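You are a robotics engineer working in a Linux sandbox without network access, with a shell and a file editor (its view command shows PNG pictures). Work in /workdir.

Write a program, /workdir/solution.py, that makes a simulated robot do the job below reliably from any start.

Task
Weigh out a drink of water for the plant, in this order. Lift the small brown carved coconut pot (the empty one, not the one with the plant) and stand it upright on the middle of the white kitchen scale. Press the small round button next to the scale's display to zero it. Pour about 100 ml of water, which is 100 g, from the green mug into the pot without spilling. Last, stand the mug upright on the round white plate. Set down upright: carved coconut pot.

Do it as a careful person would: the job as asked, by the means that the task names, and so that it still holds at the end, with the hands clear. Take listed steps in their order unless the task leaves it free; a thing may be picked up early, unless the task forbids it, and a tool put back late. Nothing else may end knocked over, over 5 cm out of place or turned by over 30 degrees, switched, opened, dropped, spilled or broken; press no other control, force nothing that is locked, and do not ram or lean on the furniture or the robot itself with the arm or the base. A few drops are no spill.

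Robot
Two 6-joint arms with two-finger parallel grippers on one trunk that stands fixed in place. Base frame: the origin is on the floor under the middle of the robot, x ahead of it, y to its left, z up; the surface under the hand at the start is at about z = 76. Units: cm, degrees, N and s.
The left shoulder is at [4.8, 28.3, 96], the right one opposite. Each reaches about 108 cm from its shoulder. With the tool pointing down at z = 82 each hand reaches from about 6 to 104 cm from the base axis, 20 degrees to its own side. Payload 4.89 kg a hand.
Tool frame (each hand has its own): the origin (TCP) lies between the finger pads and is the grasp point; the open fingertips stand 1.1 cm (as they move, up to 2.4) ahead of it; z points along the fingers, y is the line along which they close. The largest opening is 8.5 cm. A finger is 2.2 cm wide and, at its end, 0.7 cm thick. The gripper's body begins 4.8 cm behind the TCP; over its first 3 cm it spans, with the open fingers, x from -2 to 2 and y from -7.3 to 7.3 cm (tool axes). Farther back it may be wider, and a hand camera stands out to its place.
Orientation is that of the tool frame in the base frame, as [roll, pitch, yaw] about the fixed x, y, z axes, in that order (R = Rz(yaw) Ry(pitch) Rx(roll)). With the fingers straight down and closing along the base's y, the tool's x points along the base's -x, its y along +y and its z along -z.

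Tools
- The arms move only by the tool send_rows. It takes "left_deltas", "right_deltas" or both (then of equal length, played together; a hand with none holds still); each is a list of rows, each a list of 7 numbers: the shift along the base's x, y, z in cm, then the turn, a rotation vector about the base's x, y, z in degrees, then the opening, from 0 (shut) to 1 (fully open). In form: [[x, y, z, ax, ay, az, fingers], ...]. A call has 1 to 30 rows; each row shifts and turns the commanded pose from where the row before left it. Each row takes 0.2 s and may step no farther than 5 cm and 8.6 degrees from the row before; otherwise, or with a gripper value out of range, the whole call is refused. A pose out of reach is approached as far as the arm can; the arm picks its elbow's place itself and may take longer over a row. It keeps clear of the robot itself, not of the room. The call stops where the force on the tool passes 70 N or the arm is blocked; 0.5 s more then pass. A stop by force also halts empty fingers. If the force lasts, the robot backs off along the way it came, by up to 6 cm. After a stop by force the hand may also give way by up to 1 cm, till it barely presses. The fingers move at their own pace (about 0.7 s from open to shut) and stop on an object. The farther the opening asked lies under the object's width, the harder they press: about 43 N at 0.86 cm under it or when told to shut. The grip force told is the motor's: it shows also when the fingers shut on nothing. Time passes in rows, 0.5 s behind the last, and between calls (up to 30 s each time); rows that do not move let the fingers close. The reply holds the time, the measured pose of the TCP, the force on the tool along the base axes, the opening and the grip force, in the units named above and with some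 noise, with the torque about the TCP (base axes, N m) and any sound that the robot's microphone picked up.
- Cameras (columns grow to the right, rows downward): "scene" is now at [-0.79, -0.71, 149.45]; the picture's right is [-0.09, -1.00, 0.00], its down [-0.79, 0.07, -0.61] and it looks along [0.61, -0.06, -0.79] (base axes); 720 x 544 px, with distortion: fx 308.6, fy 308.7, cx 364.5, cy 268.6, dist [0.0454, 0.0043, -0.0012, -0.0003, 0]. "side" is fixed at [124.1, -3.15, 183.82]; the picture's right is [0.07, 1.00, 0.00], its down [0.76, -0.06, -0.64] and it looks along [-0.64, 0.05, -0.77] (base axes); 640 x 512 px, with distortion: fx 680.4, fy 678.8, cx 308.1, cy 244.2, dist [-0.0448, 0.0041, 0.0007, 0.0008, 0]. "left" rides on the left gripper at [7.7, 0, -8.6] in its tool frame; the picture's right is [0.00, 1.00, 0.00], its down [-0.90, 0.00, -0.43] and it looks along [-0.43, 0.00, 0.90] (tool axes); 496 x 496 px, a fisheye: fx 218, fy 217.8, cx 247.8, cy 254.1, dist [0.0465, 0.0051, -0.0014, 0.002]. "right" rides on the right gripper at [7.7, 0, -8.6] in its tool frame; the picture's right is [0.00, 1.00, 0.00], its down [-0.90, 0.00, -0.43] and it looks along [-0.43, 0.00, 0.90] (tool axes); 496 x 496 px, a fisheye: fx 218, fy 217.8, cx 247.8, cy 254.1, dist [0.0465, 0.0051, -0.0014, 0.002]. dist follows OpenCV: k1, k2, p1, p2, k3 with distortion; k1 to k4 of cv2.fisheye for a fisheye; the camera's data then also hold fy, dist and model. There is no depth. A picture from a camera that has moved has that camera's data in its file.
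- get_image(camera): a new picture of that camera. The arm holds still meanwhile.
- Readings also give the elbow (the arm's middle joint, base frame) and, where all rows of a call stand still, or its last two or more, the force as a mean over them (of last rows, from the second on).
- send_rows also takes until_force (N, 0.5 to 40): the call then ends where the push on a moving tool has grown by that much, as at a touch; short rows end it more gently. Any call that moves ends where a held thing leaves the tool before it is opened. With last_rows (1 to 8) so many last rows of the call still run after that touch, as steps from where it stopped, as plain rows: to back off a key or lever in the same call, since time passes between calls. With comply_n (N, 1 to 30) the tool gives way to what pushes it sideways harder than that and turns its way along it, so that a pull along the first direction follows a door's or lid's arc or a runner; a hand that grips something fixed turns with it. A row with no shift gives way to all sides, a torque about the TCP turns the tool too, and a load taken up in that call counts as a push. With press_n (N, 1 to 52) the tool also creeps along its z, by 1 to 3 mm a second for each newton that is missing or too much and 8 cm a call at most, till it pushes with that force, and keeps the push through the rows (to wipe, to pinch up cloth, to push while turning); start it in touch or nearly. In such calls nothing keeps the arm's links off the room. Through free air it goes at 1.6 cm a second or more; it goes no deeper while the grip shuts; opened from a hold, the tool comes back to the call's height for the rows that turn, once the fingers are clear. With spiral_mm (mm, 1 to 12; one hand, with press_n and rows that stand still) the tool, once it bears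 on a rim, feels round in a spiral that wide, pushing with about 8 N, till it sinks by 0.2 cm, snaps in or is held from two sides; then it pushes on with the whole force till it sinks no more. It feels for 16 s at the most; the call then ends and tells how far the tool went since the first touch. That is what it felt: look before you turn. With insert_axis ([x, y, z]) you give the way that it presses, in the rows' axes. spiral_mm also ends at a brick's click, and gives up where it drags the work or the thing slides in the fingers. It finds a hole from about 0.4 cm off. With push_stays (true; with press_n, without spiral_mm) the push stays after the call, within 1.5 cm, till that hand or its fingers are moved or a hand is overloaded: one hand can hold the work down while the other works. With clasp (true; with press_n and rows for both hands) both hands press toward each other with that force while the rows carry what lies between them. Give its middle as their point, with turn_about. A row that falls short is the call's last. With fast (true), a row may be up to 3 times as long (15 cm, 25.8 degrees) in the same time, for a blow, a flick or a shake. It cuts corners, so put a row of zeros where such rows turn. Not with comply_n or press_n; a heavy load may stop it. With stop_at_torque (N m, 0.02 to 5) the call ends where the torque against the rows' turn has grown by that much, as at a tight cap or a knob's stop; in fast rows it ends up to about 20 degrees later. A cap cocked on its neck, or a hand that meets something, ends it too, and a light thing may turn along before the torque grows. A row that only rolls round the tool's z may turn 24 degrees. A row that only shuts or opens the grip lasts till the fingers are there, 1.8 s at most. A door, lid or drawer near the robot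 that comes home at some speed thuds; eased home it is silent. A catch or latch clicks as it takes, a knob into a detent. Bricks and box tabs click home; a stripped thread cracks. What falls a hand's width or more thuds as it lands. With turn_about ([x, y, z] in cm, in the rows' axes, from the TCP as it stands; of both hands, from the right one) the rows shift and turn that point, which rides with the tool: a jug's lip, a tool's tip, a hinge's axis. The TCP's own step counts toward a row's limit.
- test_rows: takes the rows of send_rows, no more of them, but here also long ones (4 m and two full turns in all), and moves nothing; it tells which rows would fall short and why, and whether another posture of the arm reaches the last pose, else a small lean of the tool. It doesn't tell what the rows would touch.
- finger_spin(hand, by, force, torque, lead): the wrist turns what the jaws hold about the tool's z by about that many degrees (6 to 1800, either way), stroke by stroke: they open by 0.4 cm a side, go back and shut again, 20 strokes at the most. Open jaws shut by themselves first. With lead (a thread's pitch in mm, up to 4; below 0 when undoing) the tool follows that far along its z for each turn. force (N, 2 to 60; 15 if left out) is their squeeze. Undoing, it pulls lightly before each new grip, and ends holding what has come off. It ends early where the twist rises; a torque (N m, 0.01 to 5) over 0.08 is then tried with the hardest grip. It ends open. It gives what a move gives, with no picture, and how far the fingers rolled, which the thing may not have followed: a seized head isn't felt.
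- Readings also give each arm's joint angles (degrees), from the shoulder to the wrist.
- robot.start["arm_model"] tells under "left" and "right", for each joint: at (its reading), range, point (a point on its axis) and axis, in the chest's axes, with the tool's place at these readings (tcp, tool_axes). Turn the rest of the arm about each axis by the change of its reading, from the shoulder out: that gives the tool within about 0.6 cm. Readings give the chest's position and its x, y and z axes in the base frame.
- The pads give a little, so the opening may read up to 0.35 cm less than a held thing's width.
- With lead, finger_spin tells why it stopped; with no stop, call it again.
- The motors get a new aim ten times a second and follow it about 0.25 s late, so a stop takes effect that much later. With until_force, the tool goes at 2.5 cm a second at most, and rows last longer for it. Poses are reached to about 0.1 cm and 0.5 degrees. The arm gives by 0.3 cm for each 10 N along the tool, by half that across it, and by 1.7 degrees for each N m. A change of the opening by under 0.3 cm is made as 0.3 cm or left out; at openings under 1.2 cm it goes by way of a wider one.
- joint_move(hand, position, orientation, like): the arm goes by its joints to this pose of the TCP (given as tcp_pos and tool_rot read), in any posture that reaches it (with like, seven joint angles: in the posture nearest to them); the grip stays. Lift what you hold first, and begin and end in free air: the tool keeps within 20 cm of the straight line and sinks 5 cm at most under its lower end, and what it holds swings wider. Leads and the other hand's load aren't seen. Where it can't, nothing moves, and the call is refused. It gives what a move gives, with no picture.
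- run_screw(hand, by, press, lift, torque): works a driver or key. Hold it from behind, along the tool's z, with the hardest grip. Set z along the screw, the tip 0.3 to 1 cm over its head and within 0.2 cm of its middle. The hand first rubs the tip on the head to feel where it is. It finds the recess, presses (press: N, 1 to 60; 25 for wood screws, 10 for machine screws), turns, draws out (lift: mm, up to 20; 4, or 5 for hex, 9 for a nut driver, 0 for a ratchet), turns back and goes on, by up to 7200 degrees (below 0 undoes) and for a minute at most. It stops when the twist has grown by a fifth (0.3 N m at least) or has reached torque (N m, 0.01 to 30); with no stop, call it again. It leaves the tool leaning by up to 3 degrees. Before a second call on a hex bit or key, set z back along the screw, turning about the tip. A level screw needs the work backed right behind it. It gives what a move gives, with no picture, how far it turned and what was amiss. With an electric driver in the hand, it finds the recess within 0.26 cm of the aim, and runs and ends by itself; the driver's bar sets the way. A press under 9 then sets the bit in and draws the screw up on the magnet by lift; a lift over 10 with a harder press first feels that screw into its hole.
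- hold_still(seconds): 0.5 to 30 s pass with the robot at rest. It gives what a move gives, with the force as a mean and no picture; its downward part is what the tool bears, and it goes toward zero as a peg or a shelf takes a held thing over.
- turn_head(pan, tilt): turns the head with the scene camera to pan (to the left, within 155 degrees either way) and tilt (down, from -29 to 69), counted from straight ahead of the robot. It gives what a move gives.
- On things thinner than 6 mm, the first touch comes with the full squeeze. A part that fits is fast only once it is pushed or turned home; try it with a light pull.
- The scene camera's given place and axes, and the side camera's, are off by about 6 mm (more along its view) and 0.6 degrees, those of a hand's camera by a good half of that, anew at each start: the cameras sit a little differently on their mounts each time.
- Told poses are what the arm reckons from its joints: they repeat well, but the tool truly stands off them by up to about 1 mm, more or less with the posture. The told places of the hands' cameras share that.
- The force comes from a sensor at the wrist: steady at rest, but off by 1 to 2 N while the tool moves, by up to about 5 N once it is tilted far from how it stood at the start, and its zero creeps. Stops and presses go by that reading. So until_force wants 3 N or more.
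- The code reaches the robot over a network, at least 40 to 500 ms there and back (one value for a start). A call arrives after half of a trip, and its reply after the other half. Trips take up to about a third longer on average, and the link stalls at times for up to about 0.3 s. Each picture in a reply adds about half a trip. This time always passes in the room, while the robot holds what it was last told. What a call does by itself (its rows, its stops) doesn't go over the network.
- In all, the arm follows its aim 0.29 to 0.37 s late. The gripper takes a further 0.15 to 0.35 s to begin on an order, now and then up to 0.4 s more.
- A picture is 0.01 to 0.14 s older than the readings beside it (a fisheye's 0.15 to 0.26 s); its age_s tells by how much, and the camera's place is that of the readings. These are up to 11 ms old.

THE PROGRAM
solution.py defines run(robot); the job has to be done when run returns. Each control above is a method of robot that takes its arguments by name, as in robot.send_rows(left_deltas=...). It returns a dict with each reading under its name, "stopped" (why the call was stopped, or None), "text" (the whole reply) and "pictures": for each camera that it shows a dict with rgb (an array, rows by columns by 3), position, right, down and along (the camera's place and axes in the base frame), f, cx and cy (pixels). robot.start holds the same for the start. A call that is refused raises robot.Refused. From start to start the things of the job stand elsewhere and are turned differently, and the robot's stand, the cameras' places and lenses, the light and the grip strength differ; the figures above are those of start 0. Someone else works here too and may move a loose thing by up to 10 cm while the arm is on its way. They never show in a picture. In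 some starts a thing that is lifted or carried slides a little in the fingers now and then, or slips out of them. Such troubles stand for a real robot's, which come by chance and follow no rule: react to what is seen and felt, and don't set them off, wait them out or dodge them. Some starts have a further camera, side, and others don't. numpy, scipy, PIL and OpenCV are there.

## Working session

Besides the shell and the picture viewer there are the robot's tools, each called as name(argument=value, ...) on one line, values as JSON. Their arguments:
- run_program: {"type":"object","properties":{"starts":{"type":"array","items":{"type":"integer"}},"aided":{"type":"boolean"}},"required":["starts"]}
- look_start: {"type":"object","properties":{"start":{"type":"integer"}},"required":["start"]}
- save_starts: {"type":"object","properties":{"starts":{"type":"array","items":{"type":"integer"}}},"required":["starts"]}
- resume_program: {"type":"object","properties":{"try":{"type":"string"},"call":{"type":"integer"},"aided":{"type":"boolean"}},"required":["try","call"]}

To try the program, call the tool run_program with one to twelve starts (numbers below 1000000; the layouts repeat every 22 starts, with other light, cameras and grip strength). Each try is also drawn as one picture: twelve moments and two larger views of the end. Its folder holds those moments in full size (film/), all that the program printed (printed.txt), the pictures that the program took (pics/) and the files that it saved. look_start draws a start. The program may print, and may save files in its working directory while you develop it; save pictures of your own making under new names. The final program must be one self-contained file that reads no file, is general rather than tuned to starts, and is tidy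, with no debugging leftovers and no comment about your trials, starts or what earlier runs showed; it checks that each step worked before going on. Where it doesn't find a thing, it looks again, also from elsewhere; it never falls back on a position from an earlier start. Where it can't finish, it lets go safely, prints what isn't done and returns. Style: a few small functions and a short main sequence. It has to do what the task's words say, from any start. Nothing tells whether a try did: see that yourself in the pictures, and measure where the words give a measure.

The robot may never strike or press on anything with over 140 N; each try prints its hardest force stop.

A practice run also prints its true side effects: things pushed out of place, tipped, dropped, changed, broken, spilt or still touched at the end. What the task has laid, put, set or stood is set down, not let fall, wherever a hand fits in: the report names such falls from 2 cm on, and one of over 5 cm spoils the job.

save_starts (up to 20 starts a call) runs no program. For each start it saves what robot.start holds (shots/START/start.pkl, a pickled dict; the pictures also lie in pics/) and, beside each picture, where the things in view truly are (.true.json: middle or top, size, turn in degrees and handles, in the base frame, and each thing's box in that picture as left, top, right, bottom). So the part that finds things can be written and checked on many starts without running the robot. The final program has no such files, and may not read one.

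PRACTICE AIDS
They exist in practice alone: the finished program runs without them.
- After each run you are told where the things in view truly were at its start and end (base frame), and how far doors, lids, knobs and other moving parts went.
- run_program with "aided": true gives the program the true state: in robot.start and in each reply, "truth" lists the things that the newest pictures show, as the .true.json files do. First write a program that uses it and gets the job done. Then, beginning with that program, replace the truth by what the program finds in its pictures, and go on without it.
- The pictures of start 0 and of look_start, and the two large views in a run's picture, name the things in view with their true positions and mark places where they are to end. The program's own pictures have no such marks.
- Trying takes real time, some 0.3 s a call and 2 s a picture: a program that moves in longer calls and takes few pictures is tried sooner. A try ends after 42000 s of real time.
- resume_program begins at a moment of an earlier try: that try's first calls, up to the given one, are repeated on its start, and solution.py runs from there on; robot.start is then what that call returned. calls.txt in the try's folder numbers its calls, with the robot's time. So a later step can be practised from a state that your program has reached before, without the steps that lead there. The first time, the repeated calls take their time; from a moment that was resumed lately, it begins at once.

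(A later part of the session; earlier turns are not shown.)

run_program(starts=[1,3,4,5,6,7], aided=true)

```text
start 1: the program ran to its end; ended at 293 s after 150 calls; force stops 0; side effects: none; picture: runs/012_start1/film.png
truly, at the start (base frame, cm): carved coconut bowl middle [63.8, 15.2, 82.3], turned 180.0 degrees; kitchen scale pan top [66.8, -10.0, 77.8], turned -90.0 degrees; kitchen scale tare button middle [56.4, -15.5, 77.9], slid to -0.0 (shut 0.0, open 0.2); mug middle [48.8, 7.3, 80.3], turned 78.0 degrees; dessert plate middle [38.8, -12.6, 77.0], turned -131.0 degrees; jade plant middle [61.0, 27.5, 85.4], turned 180.0 degrees; glass table mat middle [70.0, 22.3, 76.2], turned 180.0 degrees; lighter middle [73.6, 23.5, 76.9], turned -138.0 degrees; kitchen scale middle [65.0, -10.0, 76.9], turned -90.0 degrees
truly, at the end (base frame, cm): carved coconut bowl middle [67.0, -9.7, 83.7], turned 179.0 degrees; kitchen scale pan top [66.8, -10.0, 77.8], turned -90.0 degrees; kitchen scale tare button middle [56.4, -15.5, 77.9], slid to -0.0 (shut 0.0, open 0.2); mug middle [39.8, -13.0, 81.1], turned -22.0 degrees; dessert plate middle [38.8, -12.6, 77.0], turned -131.0 degrees; jade plant middle [61.0, 27.5, 85.4], turned 180.0 degrees
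truly, parts that move: kitchen scale tare button slides from 0 (shut) to 2 (open) mm: -0 at the start, -0 to 1.4 on the way, -0 at the end
.2, -9.8, 85.2] tilt 2
  [27] see_scale share 0.80 [64.93 -9.98 77.49  0.34] err [-0.07  0.02 -0.31  0.34]  
  ! send_rows 140.2 stopped in row 8 (left hand): the force on the tool changed by as much as was asked; the commanded pose now lies on the row's line []
  [28] held left [ 69.2  -9.6  90.1 279.6  -0.3  39.9] F [-1.1 -0.6 -2. ] w 0.69 [67.2, -9.8, 83.8] tilt 2
  [29] see_mouth share 0.77 [66.96 -9.81 89.68] err [-0.04 -0.11  0.08]  
  [30] held right [ 56.5 -15.5  82.7 180.7   0.1  -0.1] F [0.  0.4 0.6] w 0.0 [48.8, 7.3, 80.3] tilt 0
  [30] see_scale share 0.97 [64.83 -9.93 77.74  0.16] err [-0.17  0.07 -0.06  0.16]  
  ! send_rows 174.6 stopped in row 13 (right hand): the force on the tool changed by as much as was asked; the commanded pose now lies on the row's li ['heard: click']
True [ 56.31 -15.44  80.22 180.2    0.1   -0.1 ]
  [31] held right [ 56.2 -15.5  82.7 180.2   0.1  -0.1] F [ 0.2 -0.7  0.3] w 0.0 [48.8, 7.3, 80.3] tilt 0
  [34] see_mug share 0.96 [48.35  5.82 84.48 79.  ] err [-0.14 -0.01 -0.02  1.  ]  
  [35] see_mug share 0.98 [48.36  5.84 84.52 78.  ] err [-0.12  0.01  0.02  0.  ]  
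  [36] see_mug share 0.84 [48.39  5.82 84.64 78.  ] err [-0.1  -0.02  0.14  0.  ]  
  [38] held right [ 48.4   5.8  81.9 220.   24.9  -0.1] F [1.6 0.1 2. ] w 7.23 [48.8, 7.3, 80.3] tilt 0
  [39] held right [ 48.4   5.7  84.9 220.   24.9  -0.1] F [ 1.3 -0.9 -3.4] w 7.23 [48.8, 7.2, 83.2] tilt 0
  [40] held right [ 51.  -15.7  85.3 149.7  24.9   0.7] F [-0.1  0.1 -4.5] w 7.23 [52.5, -15.6, 83.5] tilt 1
  [41] held right [ 63.2 -23.3  87.2  90.3  25.   -0.4] F [-1.2  0.9 -5. ] w 7.23 [64.2, -24.5, 85.5] tilt 1
  [42] held right [ 66.9 -20.3  92.7  90.3  25.   -0.4] F [-1.8  0.8 -4.9] w 7.23 [67.8, -21.5, 91.0] tilt 1
  [43] held right [ 66.8 -14.2  95.8  89.9  -0.3   0.3] F [ 0.1  0.2 -4. ] w 7.23 [67.8, -16.0, 94.8] tilt 25
  [44] held right [ 38.9 -12.   85.2 120.   25.    0. ] F [ 0.   0.4 -4.5] w 7.23 [40.4, -12.6, 83.5] tilt 0
  [44] see_plate share 0.30 [ 38.52 -12.29  77.94] err [-0.28  0.31 -0.06]  
  [45] held right [ 38.4 -12.4  85.2 120.   25.    0. ] F [-0.4  0.8 -4.9] w 7.23 [39.9, -13.0, 83.5] tilt 0
  [45] see_plate share 0.36 [ 38.47 -12.27  77.95] err [-0.33  0.33 -0.05]  
  ! send_rows 275.9 stopped in row 13 (right hand): the force on the tool changed by as much as was asked; the commanded pose now lies on the row's li []
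  [46] held right [ 38.4 -12.4  82.8 119.9  25.    0.1] F [-0.3  0.7 -3.7] w 7.23 [39.8, -13.0, 81.1] tilt 0
real 453

start 3: the program ran to its end; ended at 298 s after 156 calls; force stops 0; side effects: none; picture: runs/012_start3/film.png
truly, at the start (base frame, cm): carved coconut bowl middle [63.8, 15.2, 82.3], turned -180.0 degrees; kitchen scale pan top [66.8, -10.0, 77.8], turned -90.0 degrees; kitchen scale tare button middle [56.4, -15.5, 77.9], slid to -0.0 (shut 0.0, open 0.2); mug middle [42.5, -10.7, 80.3], turned -165.0 degrees; dessert plate middle [36.4, -32.1, 77.0], turned 179.0 degrees; jade plant middle [61.0, 27.5, 85.4], turned -180.0 degrees
truly, at the end (base frame, cm): carved coconut bowl middle [67.2, -9.8, 83.7], turned -179.0 degrees; kitchen scale pan top [66.8, -10.0, 77.8], turned -90.0 degrees; kitchen scale tare button middle [56.4, -15.5, 77.9], slid to -0.0 (shut 0.0, open 0.2); mug middle [37.8, -32.8, 81.1], turned -24.0 degrees; dessert plate middle [36.4, -32.1, 77.0], turned 178.0 degrees; jade plant middle [61.0, 27.5, 85.4], turned 180.0 degrees
truly, parts that move: kitchen scale tare button slides from 0 (shut) to 2 (open) mm: -0 at the start, -0 to 1.5 on the way, -0 at the end
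.04 -10.02  89.8 ] err [-0.16 -0.22  0.2 ]  
  [30] held right [ 56.4 -15.5  82.7 180.3  -0.    0.1] F [-0.3  0.3  0.2] w 0.0 [42.5, -10.7, 80.3] tilt 0
  [30] see_scale share 0.90 [ 64.99 -10.03  77.73  -0.04] err [-0.01 -0.03 -0.07 -0.04]  
  ! send_rows 170.1 stopped in row 13 (right hand): the force on the tool changed by as much as was asked; the commanded pose now lies on the row's li ['heard: click']
True [ 56.42 -15.51  80.26 180.3   -0.2   -0.4 ]
  [31] held right [ 56.4 -15.5  82.7 179.8  -0.    0.1] F [-0.3  0.7 -0.1] w 0.0 [42.5, -10.7, 80.3] tilt 0
  [34] see_mug share 0.93 [ 43.91 -10.39  84.49 196.  ] err [-0.04 -0.08 -0.01  1.  ]  
  [35] see_mug share 0.99 [ 43.9  -10.42  84.54 196.  ] err [-0.05 -0.1   0.04  1.  ]  
  [36] see_mug share 0.86 [ 43.87 -10.34  84.64 197.  ] err [-0.08 -0.03  0.14  2.  ]  
  [38] held right [ 44.  -10.4  82.  338.6  25.2   0.1] F [1.4 1.2 3. ] w 7.15 [42.5, -10.7, 80.3] tilt 0
  [39] held right [ 44.  -10.5  85.  338.6  25.    0.1] F [ 0.   0.6 -5.2] w 7.15 [42.5, -10.8, 83.2] tilt 0
  [40] held right [ 50.9 -15.7  85.2 150.3  25.1   0. ] F [-0.3  0.  -3.8] w 7.15 [52.3, -15.6, 83.4] tilt 0
  [41] held right [ 63.4 -23.5  87.3  90.1  25.1   0. ] F [-1.3  0.1 -3.3] w 7.15 [64.2, -24.7, 85.6] tilt 0
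  [42] held right [ 67.1 -20.4  92.9  90.1  25.1   0. ] F [-1.1 -0.7 -3.9] w 7.15 [67.9, -21.6, 91.1] tilt 0
  [43] held right [ 67.1 -14.3  95.9  89.7   0.4  -0.4] F [-0.4 -0.1 -4.1] w 7.15 [67.9, -16.2, 94.8] tilt 25
  [44] held right [ 36.5 -30.9  85.2 119.9  25.8   0. ] F [-0.9  0.  -2.9] w 7.15 [37.8, -31.5, 83.4] tilt 1
  [44] see_plate share 0.39 [ 36.48 -32.31  77.93] err [ 0.08 -0.21 -0.07]  
  [45] held right [ 36.4 -32.2  85.4 119.9  25.2  -0.2] F [-1.   0.1 -3.1] w 7.15 [37.8, -32.8, 83.6] tilt 0
  [45] see_plate share 0.30 [ 36.12 -31.98  77.93] err [-0.28  0.12 -0.07]  
  [46] held right [ 36.1 -31.9  85.2 120.4  25.2  -0.2] F [-1.1 -0.8 -3.1] w 7.15 [37.4, -32.5, 83.5] tilt 0
  [46] see_plate share 0.40 [ 36.54 -32.31  77.93] err [ 0.14 -0.21 -0.07]  
  [47] held right [ 36.4 -32.2  85.3 120.   25.    0.1] F [-0.5  0.1 -3.2] w 7.15 [37.8, -32.8, 83.5] tilt 0
  [47] see_plate share 0.39 [ 36.28 -31.85  77.94] err [-0.12  0.25 -0.06]  
  ! send_rows 281.1 stopped in row 13 (right hand): the force on the tool changed by as much as was asked; the commanded pose now lies on the row's li []
  [48] held right [ 36.4 -32.2  82.8 120.   25.    0.1] F [-0.5 -0.9 -2.3] w 7.15 [37.8, -32.8, 81.1] tilt 0
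real 496

start 4: the program ran to its end; ended at 236 s after 165 calls; force stops 0; side effects: none; picture: runs/012_start4/film.png
truly, at the start (base frame, cm): carved coconut bowl middle [58.8, 20.2, 82.3], turned 180.0 degrees; kitchen scale pan top [61.8, -5.0, 77.8], turned -90.0 degrees; kitchen scale tare button middle [51.4, -10.5, 77.9], slid to -0.0 (shut 0.0, open 0.2); mug middle [30.0, 8.8, 80.3], turned -46.0 degrees; dessert plate middle [35.4, -34.0, 77.0], turned -88.0 degrees; jade plant middle [56.0, 32.5, 85.4], turned 180.0 degrees; kitchen scale middle [60.0, -5.0, 76.9], turned -90.0 degrees
truly, at the end (base frame, cm): carved coconut bowl middle [62.0, -4.8, 83.7], turned 178.0 degrees; kitchen scale pan top [61.8, -5.0, 77.8], turned -90.0 degrees; kitchen scale tare button middle [51.4, -10.5, 77.9], slid to -0.0 (shut 0.0, open 0.2); mug middle [35.5, -35.5, 81.1], turned -98.0 degrees; dessert plate middle [35.4, -34.0, 77.0], turned -88.0 degrees; jade plant middle [56.0, 32.5, 85.4], turned 180.0 degrees; glass table mat middle [65.0, 27.3, 76.2], turned 180.0 degrees; lighter middle [68.6, 28.5, 76.9], turned -138.0 degrees
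truly, parts that move: kitchen scale tare button slides from 0 (shut) to 2 (open) mm: -0 at the start, -0 to 1.5 on the way, -0 at the end
th share 0.78 [61.9  -5.02 89.76] err [-0.1  -0.22  0.16]  
  [28] held right [ 51.3 -10.5  82.9 179.8  -0.2   0.1] F [-0.3 -0.1  0.2] w 0.0 [30.0, 8.8, 80.3] tilt 0
  [28] see_scale share 0.99 [59.88 -5.08 77.9  -0.2 ] err [-0.12 -0.08  0.1  -0.2 ]  
  ! send_rows 145.9 stopped in row 13 (right hand): the force on the tool changed by as much as was asked; the commanded pose now lies on the row's li ['heard: click']
True [ 51.27 -10.48  80.24 179.8    0.3    0.  ]
  [29] held right [ 51.2 -10.5  82.8 179.8   0.3   0. ] F [ 0.1 -0.1  0. ] w 0.0 [30.0, 8.8, 80.3] tilt 0
  [32] see_mug share 0.94 [ 28.98   9.85  84.6  314.  ] err [ 0.03 -0.03  0.1   0.  ]  
  [33] see_mug share 0.98 [ 29.02   9.83  84.61 314.  ] err [ 0.06 -0.05  0.11  0.  ]  
  [34] see_mug share 0.77 [ 28.99   9.86  84.66 314.  ] err [ 0.04 -0.02  0.16  0.  ]  
  [36] held right [ 29.1  10.   82.  172.1  25.    0.1] F [-0.6  0.4  2.3] w 7.24 [30.0, 9.0, 80.3] tilt 0
  [37] held right [ 29.1  10.   85.  172.1  25.    0. ] F [ 0.1  0.2 -3.2] w 7.24 [30.1, 9.0, 83.3] tilt 0
  [38] held right [ 46.  -10.7  85.4 149.9  25.    0. ] F [-0.3  0.2 -2.9] w 7.24 [46.6, -12.0, 83.7] tilt 0
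  [39] held right [ 58.4 -18.6  87.4  90.2  24.9   0. ] F [-0.5  0.8 -3. ] w 7.24 [57.6, -19.7, 85.7] tilt 0
  [40] held right [ 62.1 -15.6  92.9  89.7  25.4   0. ] F [-0.5  0.4 -3.2] w 7.21 [61.3, -16.6, 91.1] tilt 0
  [41] held right [62.  -9.4 95.9 89.9 -0.3 -0.1] F [ 0.4 -0.5 -3.7] w 7.21 [61.2, -11.1, 94.7] tilt 25
  [42] held right [ 35.2 -33.4  85.5 119.9  24.8  -0.1] F [ 0.   0.7 -2.7] w 7.21 [35.0, -34.8, 83.7] tilt 0
  [42] see_plate share 0.40 [ 35.37 -34.23  78.1 ] err [-0.03 -0.23  0.1 ]  
  [43] held right [ 35.5 -34.2  85.5 119.9  24.8  -0.1] F [ 0.1  0.5 -3. ] w 7.21 [35.3, -35.6, 83.7] tilt 0
  [43] see_plate share 0.41 [ 35.2  -33.78  78.1 ] err [-0.2   0.22  0.1 ]  
  [44] held right [ 35.4 -33.8  85.4 120.3  25.1   0.4] F [-0.4  0.7 -3.1] w 7.21 [35.2, -35.1, 83.7] tilt 0
  [44] see_plate share 0.40 [ 35.55 -34.15  78.1 ] err [ 0.15 -0.15  0.1 ]  
  [45] held right [ 35.7 -34.2  85.4 119.9  24.9  -0.1] F [-0.1  0.5 -3. ] w 7.21 [35.5, -35.6, 83.7] tilt 0
  [45] see_plate share 0.40 [ 35.27 -34.22  78.1 ] err [-0.13 -0.22  0.1 ]  
  ! send_rows 223.6 stopped in row 13 (right hand): the force on the tool changed by as much as was asked; the commanded pose now lies on the row's li []
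  [46] held right [ 35.7 -34.2  82.8 119.9  24.9   0. ] F [-0.1 -0.2 -2. ] w 7.21 [35.5, -35.5, 81.1] tilt 0
real 429

start 5: the program ran to its end; ended at 290 s after 149 calls; force stops 0; side effects: none; picture: runs/012_start5/film.png
truly, at the start (base frame, cm): carved coconut bowl middle [63.8, 10.2, 82.3], turned 180.0 degrees; kitchen scale pan top [66.8, -15.0, 77.8], turned -90.0 degrees; kitchen scale tare button middle [56.4, -20.5, 77.9], slid to -0.0 (shut 0.0, open 0.2); mug middle [40.6, 1.4, 80.3], turned -50.0 degrees; dessert plate middle [35.0, -26.7, 77.0], turned 35.0 degrees; jade plant middle [61.0, 22.5, 85.4], turned 180.0 degrees; glass table mat middle [70.0, 17.3, 76.2], turned 180.0 degrees; lighter middle [73.6, 18.5, 76.9], turned -138.0 degrees
truly, at the end (base frame, cm): carved coconut bowl middle [67.1, -14.9, 83.7], turned -179.0 degrees; kitchen scale pan top [66.8, -15.0, 77.8], turned -90.0 degrees; kitchen scale tare button middle [56.4, -20.5, 77.9], slid to -0.0 (shut 0.0, open 0.2); mug middle [34.5, -27.9, 81.1], turned -96.0 degrees; dessert plate middle [35.0, -26.7, 77.0], turned 35.0 degrees; jade plant middle [61.0, 22.5, 85.4], turned 180.0 degrees
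truly, parts that move: kitchen scale tare button slides from 0 (shut) to 2 (open) mm: -0 at the start, -0 to 1.3 on the way, -0 at the end
see_scale share 1.00 [ 64.94 -14.89  77.63   0.11] err [-0.06  0.11 -0.17  0.11]  
  ! send_rows 137.7 stopped in row 8 (left hand): the force on the tool changed by as much as was asked; the commanded pose now lies on the row's line []
  [27] held left [ 69.1 -14.5  90.1 281.9  -0.   40.1] F [-2.  -1.5 -2.5] w 0.68 [67.1, -14.9, 83.7] tilt 1
  [28] see_mouth share 0.77 [ 66.93 -14.97  89.72] err [-0.17 -0.07  0.12]  
  [29] held right [ 56.5 -20.5  82.8 180.5  -0.    0. ] F [ 0.4 -0.3  0.3] w 0.0 [40.6, 1.4, 80.3] tilt 0
  [29] see_scale share 0.92 [ 64.92 -15.11  77.81  -0.02] err [-0.08 -0.11  0.01 -0.02]  
  ! send_rows 170.9 stopped in row 13 (right hand): the force on the tool changed by as much as was asked; the commanded pose now lies on the row's li ['heard: click']
True [ 56.42 -20.56  80.28 180.    -0.     0.  ]
  [30] held right [ 56.2 -20.6  82.7 179.5  -0.    0. ] F [ 0.5 -0.2 -0.4] w 0.0 [40.6, 1.4, 80.3] tilt 0
  [33] see_mug share 0.86 [ 39.66   2.37  84.54 310.  ] err [ 0.02 -0.18  0.04  0.  ]  
  [34] see_mug share 0.94 [ 39.68   2.37  84.58 309.  ] err [ 0.04 -0.18  0.08 -1.  ]  
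  [35] see_mug share 0.83 [ 39.69   2.4   84.66 309.  ] err [ 0.06 -0.15  0.16 -1.  ]  
  [37] held right [ 39.7   2.3  82.  167.1  25.2  -0.1] F [-0.3  2.5  5.5] w 7.18 [40.6, 1.2, 80.3] tilt 0
  [38] held right [ 39.7   2.2  85.  167.2  25.1  -0.1] F [ 1.9  1.3 -3.5] w 7.18 [40.6, 1.2, 83.2] tilt 0
  [39] held right [ 51.  -20.9  85.4 149.8  25.4   0.1] F [ 1.4  0.5 -4.1] w 7.18 [51.5, -22.2, 83.6] tilt 0
  [40] held right [ 63.2 -28.6  87.4  90.3  25.1  -0.3] F [-0.4 -1.1 -4.8] w 7.18 [62.3, -29.6, 85.5] tilt 0
  [41] held right [ 66.8 -25.6  92.8  90.1  25.2   0.2] F [ 0.2 -1.1 -5. ] w 7.18 [65.9, -26.7, 91.0] tilt 0
  [42] held right [ 66.9 -19.3  95.9  90.    0.1  -0.2] F [ 0.2 -1.  -4.2] w 7.18 [66.0, -21.1, 94.7] tilt 25
  [43] held right [ 34.4 -25.6  85.4 120.   25.5  -0.2] F [ 1.1 -0.1 -4.2] w 7.18 [34.2, -27.0, 83.6] tilt 0
  [43] see_plate share 0.42 [ 34.79 -26.48  78.01] err [-0.21  0.22  0.01]  
  [44] held right [ 34.7 -26.6  85.4 119.8  25.2   0.1] F [ 0.7 -0.3 -4.3] w 7.18 [34.5, -27.9, 83.6] tilt 0
  [44] see_plate share 0.33 [ 34.77 -26.49  78.01] err [-0.23  0.21  0.01]  
  ! send_rows 272.8 stopped in row 13 (right hand): the force on the tool changed by as much as was asked; the commanded pose now lies on the row's li []
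  [45] held right [ 34.7 -26.6  82.9 119.9  25.2   0.1] F [ 0.3 -0.6 -3.6] w 7.14 [34.5, -28.0, 81.1] tilt 0
real 504

start 6: the program ran to its end; ended at 220 s after 149 calls; force stops 0; side effects: none; picture: runs/012_start6/film.png
truly, at the start (base frame, cm): carved coconut bowl middle [63.8, 10.2, 82.3], turned -180.0 degrees; kitchen scale pan top [66.8, -15.0, 77.8], turned -90.0 degrees; kitchen scale tare button middle [56.4, -20.5, 77.9], slid to -0.0 (shut 0.0, open 0.2); mug middle [40.4, -16.9, 80.3], turned 26.0 degrees; dessert plate middle [47.8, -37.6, 77.0], turned -73.0 degrees; jade plant middle [61.0, 22.5, 85.4], turned -180.0 degrees
truly, at the end (base frame, cm): carved coconut bowl middle [67.1, -15.2, 83.7], turned -175.0 degrees; kitchen scale pan top [66.8, -15.0, 77.8], turned -90.0 degrees; kitchen scale tare button middle [56.4, -20.5, 77.9], slid to -0.0 (shut 0.0, open 0.2); mug middle [49.1, -38.6, 81.1], turned -32.0 degrees; dessert plate middle [47.8, -37.6, 77.0], turned -73.0 degrees; jade plant middle [61.0, 22.5, 85.4], turned 180.0 degrees
truly, parts that move: kitchen scale tare button slides from 0 (shut) to 2 (open) mm: -0 at the start, -0 to 1.6 on the way, -0 at the end
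26] see_scale share 1.00 [ 65.13 -15.15  78.01   0.12] err [ 0.13 -0.15  0.21  0.12]  
  ! send_rows 106.2 stopped in row 8 (left hand): the force on the tool changed by as much as was asked; the commanded pose now lies on the row's line []
  [27] held left [ 69.1 -14.8  90.1 281.6  -0.1  39.9] F [ 0.5 -0.4  0.6] w 0.71 [67.1, -15.1, 83.8] tilt 1
  [28] see_mouth share 0.81 [ 66.98 -15.59  89.75] err [-0.12 -0.39  0.15]  
  [29] held right [ 56.4 -20.7  83.  179.5  -0.    0. ] F [ 0.5  0.1 -0.3] w 0.0 [40.4, -16.9, 80.3] tilt 0
  [29] see_scale share 0.99 [ 64.95 -15.01  77.85  -0.34] err [-0.05 -0.01  0.05 -0.34]  
  ! send_rows 133.0 stopped in row 14 (right hand): the force on the tool changed by as much as was asked; the commanded pose now lies on the row's li ['heard: click']
True [ 56.3  -20.46  80.24 179.5   -0.     0.  ]
  [30] held right [ 56.2 -20.4  82.7 180.   -0.    0. ] F [ 0.6 -0.5 -0.5] w 0.0 [40.4, -16.9, 80.3] tilt 0
  [33] see_mug share 1.00 [ 39.13 -17.48  84.58  27.  ] err [0.07 0.08 0.08 1.  ]  
  [34] see_mug share 0.99 [ 39.12 -17.45  84.61  27.  ] err [0.07 0.11 0.11 1.  ]  
  [35] see_mug share 0.84 [ 39.1  -17.48  84.66  27.  ] err [0.05 0.08 0.16 1.  ]  
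  [37] held right [ 39.2 -17.5  81.9 178.8  25.1  -0.1] F [ 0.3 -0.1  0.4] w 7.43 [40.4, -16.9, 80.3] tilt 0
  [38] held right [ 39.2 -17.6  84.9 178.8  25.1  -0.1] F [-0.2  0.1 -4.9] w 7.43 [40.4, -16.9, 83.3] tilt 0
  [39] held right [ 51.1 -21.5  85.3 150.1  25.1   0. ] F [ 0.6 -0.7 -4.6] w 7.43 [52.4, -21.4, 83.7] tilt 0
  [40] held right [ 63.3 -29.2  87.2  89.9  25.1   0.1] F [-0.1 -0.8 -4.6] w 7.43 [64.0, -30.3, 85.6] tilt 0
  [41] held right [ 67.  -26.2  92.6  89.9  25.1   0.1] F [ 0.4 -1.  -4.9] w 7.43 [67.6, -27.4, 91.0] tilt 0
  [42] held right [ 67.  -20.2  95.8  90.1  -0.    0.2] F [-0.1 -0.5 -4.3] w 7.43 [67.6, -21.9, 94.9] tilt 25
  [43] held right [ 48.5 -39.6  85.3 120.   24.9   0.1] F [ 0.4 -0.5 -4.5] w 7.39 [49.7, -40.3, 83.6] tilt 0
  [43] see_plate share 0.42 [ 47.97 -37.8   78.05] err [ 0.17 -0.2   0.05]  
  [44] held right [ 48.  -37.9  85.2 120.1  25.3  -0.1] F [ 0.3 -1.2 -4.7] w 7.39 [49.2, -38.6, 83.6] tilt 0
  [44] see_plate share 0.41 [ 47.99 -37.74  78.05] err [ 0.19 -0.14  0.05]  
  ! send_rows 206.4 stopped in row 13 (right hand): the force on the tool changed by as much as was asked; the commanded pose now lies on the row's li []
  [45] held right [ 48.  -38.   82.7 120.1  25.3  -0.1] F [ 0.3 -0.9 -3.6] w 7.39 [49.1, -38.6, 81.1] tilt 0
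real 403

start 7: the program ran to its end; ended at 235 s after 150 calls; force stops 0; side effects: none; picture: runs/012_start7/film.png
truly, at the start (base frame, cm): carved coconut bowl middle [63.8, 15.2, 82.3], turned -180.0 degrees; kitchen scale pan top [66.8, -10.0, 77.8], turned -90.0 degrees; kitchen scale tare button middle [56.4, -15.5, 77.9], slid to -0.0 (shut 0.0, open 0.2); mug middle [31.1, 3.1, 80.3], turned -166.0 degrees; dessert plate middle [39.8, -20.8, 77.0], turned 54.0 degrees; jade plant middle [61.0, 27.5, 85.4], turned -180.0 degrees; kitchen scale middle [65.0, -10.0, 76.9], turned -90.0 degrees
truly, at the end (base frame, cm): carved coconut bowl middle [66.9, -9.9, 83.7], turned -180.0 degrees; kitchen scale pan top [66.8, -10.0, 77.8], turned -90.0 degrees; kitchen scale tare button middle [56.4, -15.5, 77.9], slid to -0.0 (shut 0.0, open 0.2); mug middle [41.1, -21.1, 81.1], turned -23.0 degrees; dessert plate middle [39.8, -20.8, 77.0], turned 54.0 degrees; jade plant middle [61.0, 27.5, 85.4], turned -180.0 degrees
truly, parts that move: kitchen scale tare button slides from 0 (shut) to 2 (open) mm: -0 at the start, -0 to 1.3 on the way, -0 at the end
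27] see_scale share 1.00 [ 64.81 -10.09  77.77  -0.06] err [-0.19 -0.09 -0.03 -0.06]  
  ! send_rows 109.1 stopped in row 8 (left hand): the force on the tool changed by as much as was asked; the commanded pose now lies on the row's line []
  [28] held left [ 68.9  -9.6  90.1 282.2   0.1  40.1] F [-0.6  0.  -0.2] w 0.64 [67.0, -10.0, 83.8] tilt 1
  [29] see_mouth share 0.76 [ 66.67 -10.11  89.77] err [-0.23 -0.21  0.17]  
  [30] held right [ 56.3 -15.6  82.8 180.2   0.4  -0.2] F [ 0.1 -0.5  0.4] w 0.0 [31.1, 3.1, 80.3] tilt 0
  [30] see_scale share 0.91 [65.04 -9.93 77.77  0.09] err [ 0.04  0.07 -0.03  0.09]  
  ! send_rows 137.1 stopped in row 13 (right hand): the force on the tool changed by as much as was asked; the commanded pose now lies on the row's li ['heard: click']
True [ 56.4  -15.47  80.3  179.8    0.1    0.  ]
  [31] held right [ 56.5 -15.4  82.8 180.2  -0.3   0.1] F [ 0.3 -0.7 -0.1] w 0.0 [31.1, 3.1, 80.3] tilt 0
  [34] see_mug share 0.98 [ 32.57   3.38  84.5  194.  ] err [ 0.01 -0.08  0.    0.  ]  
  [35] see_mug share 0.97 [ 32.57   3.37  84.51 195.  ] err [ 0.02 -0.09  0.01  1.  ]  
  [36] see_mug share 0.87 [ 32.58   3.36  84.59 195.  ] err [ 0.02 -0.1   0.09  1.  ]  
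  [38] held right [ 32.6   3.4  81.8 337.   25.1   0. ] F [ 0.8 -0.9  0.6] w 7.15 [31.1, 3.1, 80.3] tilt 0
  [39] held right [ 32.7   3.4  84.8 337.   25.1   0. ] F [ 1.1 -1.3 -3.8] w 7.15 [31.2, 3.1, 83.3] tilt 0
  [40] held right [ 50.6 -15.9  85.2 149.9  25.2   0. ] F [ 0.   0.9 -4.5] w 7.15 [52.2, -15.8, 83.7] tilt 0
  [41] held right [ 62.9 -23.7  87.2  90.1  25.1  -0.4] F [-0.4  0.1 -5. ] w 7.15 [63.8, -25.0, 85.7] tilt 0
  [42] held right [ 66.6 -20.6  92.6  89.8  25.1   0.2] F [-0.7  0.  -5.4] w 7.15 [67.5, -21.9, 91.1] tilt 0
  [43] held right [ 66.6 -14.6  95.7  90.    0.1   0.3] F [ 0.4 -0.7 -4.4] w 7.15 [67.5, -16.4, 94.9] tilt 25
  [44] held right [ 41.  -20.6  85.2 120.1  25.   -0.1] F [-0.1  0.6 -5. ] w 7.15 [42.4, -21.3, 83.5] tilt 2
  [44] see_plate share 0.40 [ 39.77 -20.53  77.97] err [-0.03  0.27 -0.03]  
  [45] held right [ 39.7 -20.6  85.1 120.1  25.   -0.1] F [-0.4  1.  -4.6] w 7.15 [41.1, -21.2, 83.5] tilt 2
  [45] see_plate share 0.49 [ 39.72 -20.52  77.97] err [-0.08  0.28 -0.03]  
  ! send_rows 221.1 stopped in row 12 (right hand): the force on the tool changed by as much as was asked; the commanded pose now lies on the row's li []
  [46] held right [ 39.7 -20.5  82.8 120.1  25.   -0.1] F [-0.6  0.1 -4.2] w 7.15 [41.1, -21.2, 81.1] tilt 2
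real 428
```

```bash
cd /workdir; ls runs; grep -h -E "calib|real|Not done" runs/01[2-7]*/printed.txt
```

```text
003_start0
004_start0
005_start0
006_start0
007_start0
008_start0
009_start0
010_start0
011_start2
012_start1
012_start3
012_start4
012_start5
012_start6
012_start7
calib right [-0.01 -0.38 -0.46 -0.19  0.02 -0.36 64.82 -9.96 77.72  0.27] 0.37
calib left [-0.3   0.45  0.29  0.23 -0.31  0.54 65.02 -9.95 77.69  0.52] 0.23
real 453
calib right [-0.04  0.22  0.34 -0.05 -0.04  0.13 64.94 -9.97 77.79  0.44] 0.37
calib left [-0.19  0.08  1.09  0.18 -0.14  0.04 64.95 -9.95 77.71  0.37] 0.83
real 496
calib right [ 0.2   0.05  0.25  0.43 -0.15 -0.28 59.97 -5.02 77.91 -0.07] 0.28
calib left [ 0.2  -0.31  0.65  0.13 -0.07 -0.8  59.94 -4.96 77.87 -0.  ] 0.62
real 429
calib right [  0.02   0.42   0.6   -0.22  -0.38  -0.01  64.95 -15.04  77.74   0.41] 0.51
calib left [ -0.15   0.12  -0.48  -0.19  -0.4    0.14  64.99 -14.89  77.74   0.16] 0.25
real 504
calib right [  0.1   -0.1    0.14   0.17  -0.17  -0.35  64.98 -14.97  77.9   -0.21] 0.36
calib left [  0.54   0.52  -0.2    0.27   0.4   -0.09  65.06 -15.18  77.94  -0.13] 0.33
real 403
calib right [-0.02 -0.11 -0.27  0.33 -0.29  0.03 65.03 -9.92 77.82  0.34] 0.29
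calib left [  0.2   -0.05  -0.08   0.11  -0.18   0.22  64.85 -10.06  77.81   0.12] 0.24
real 428
```

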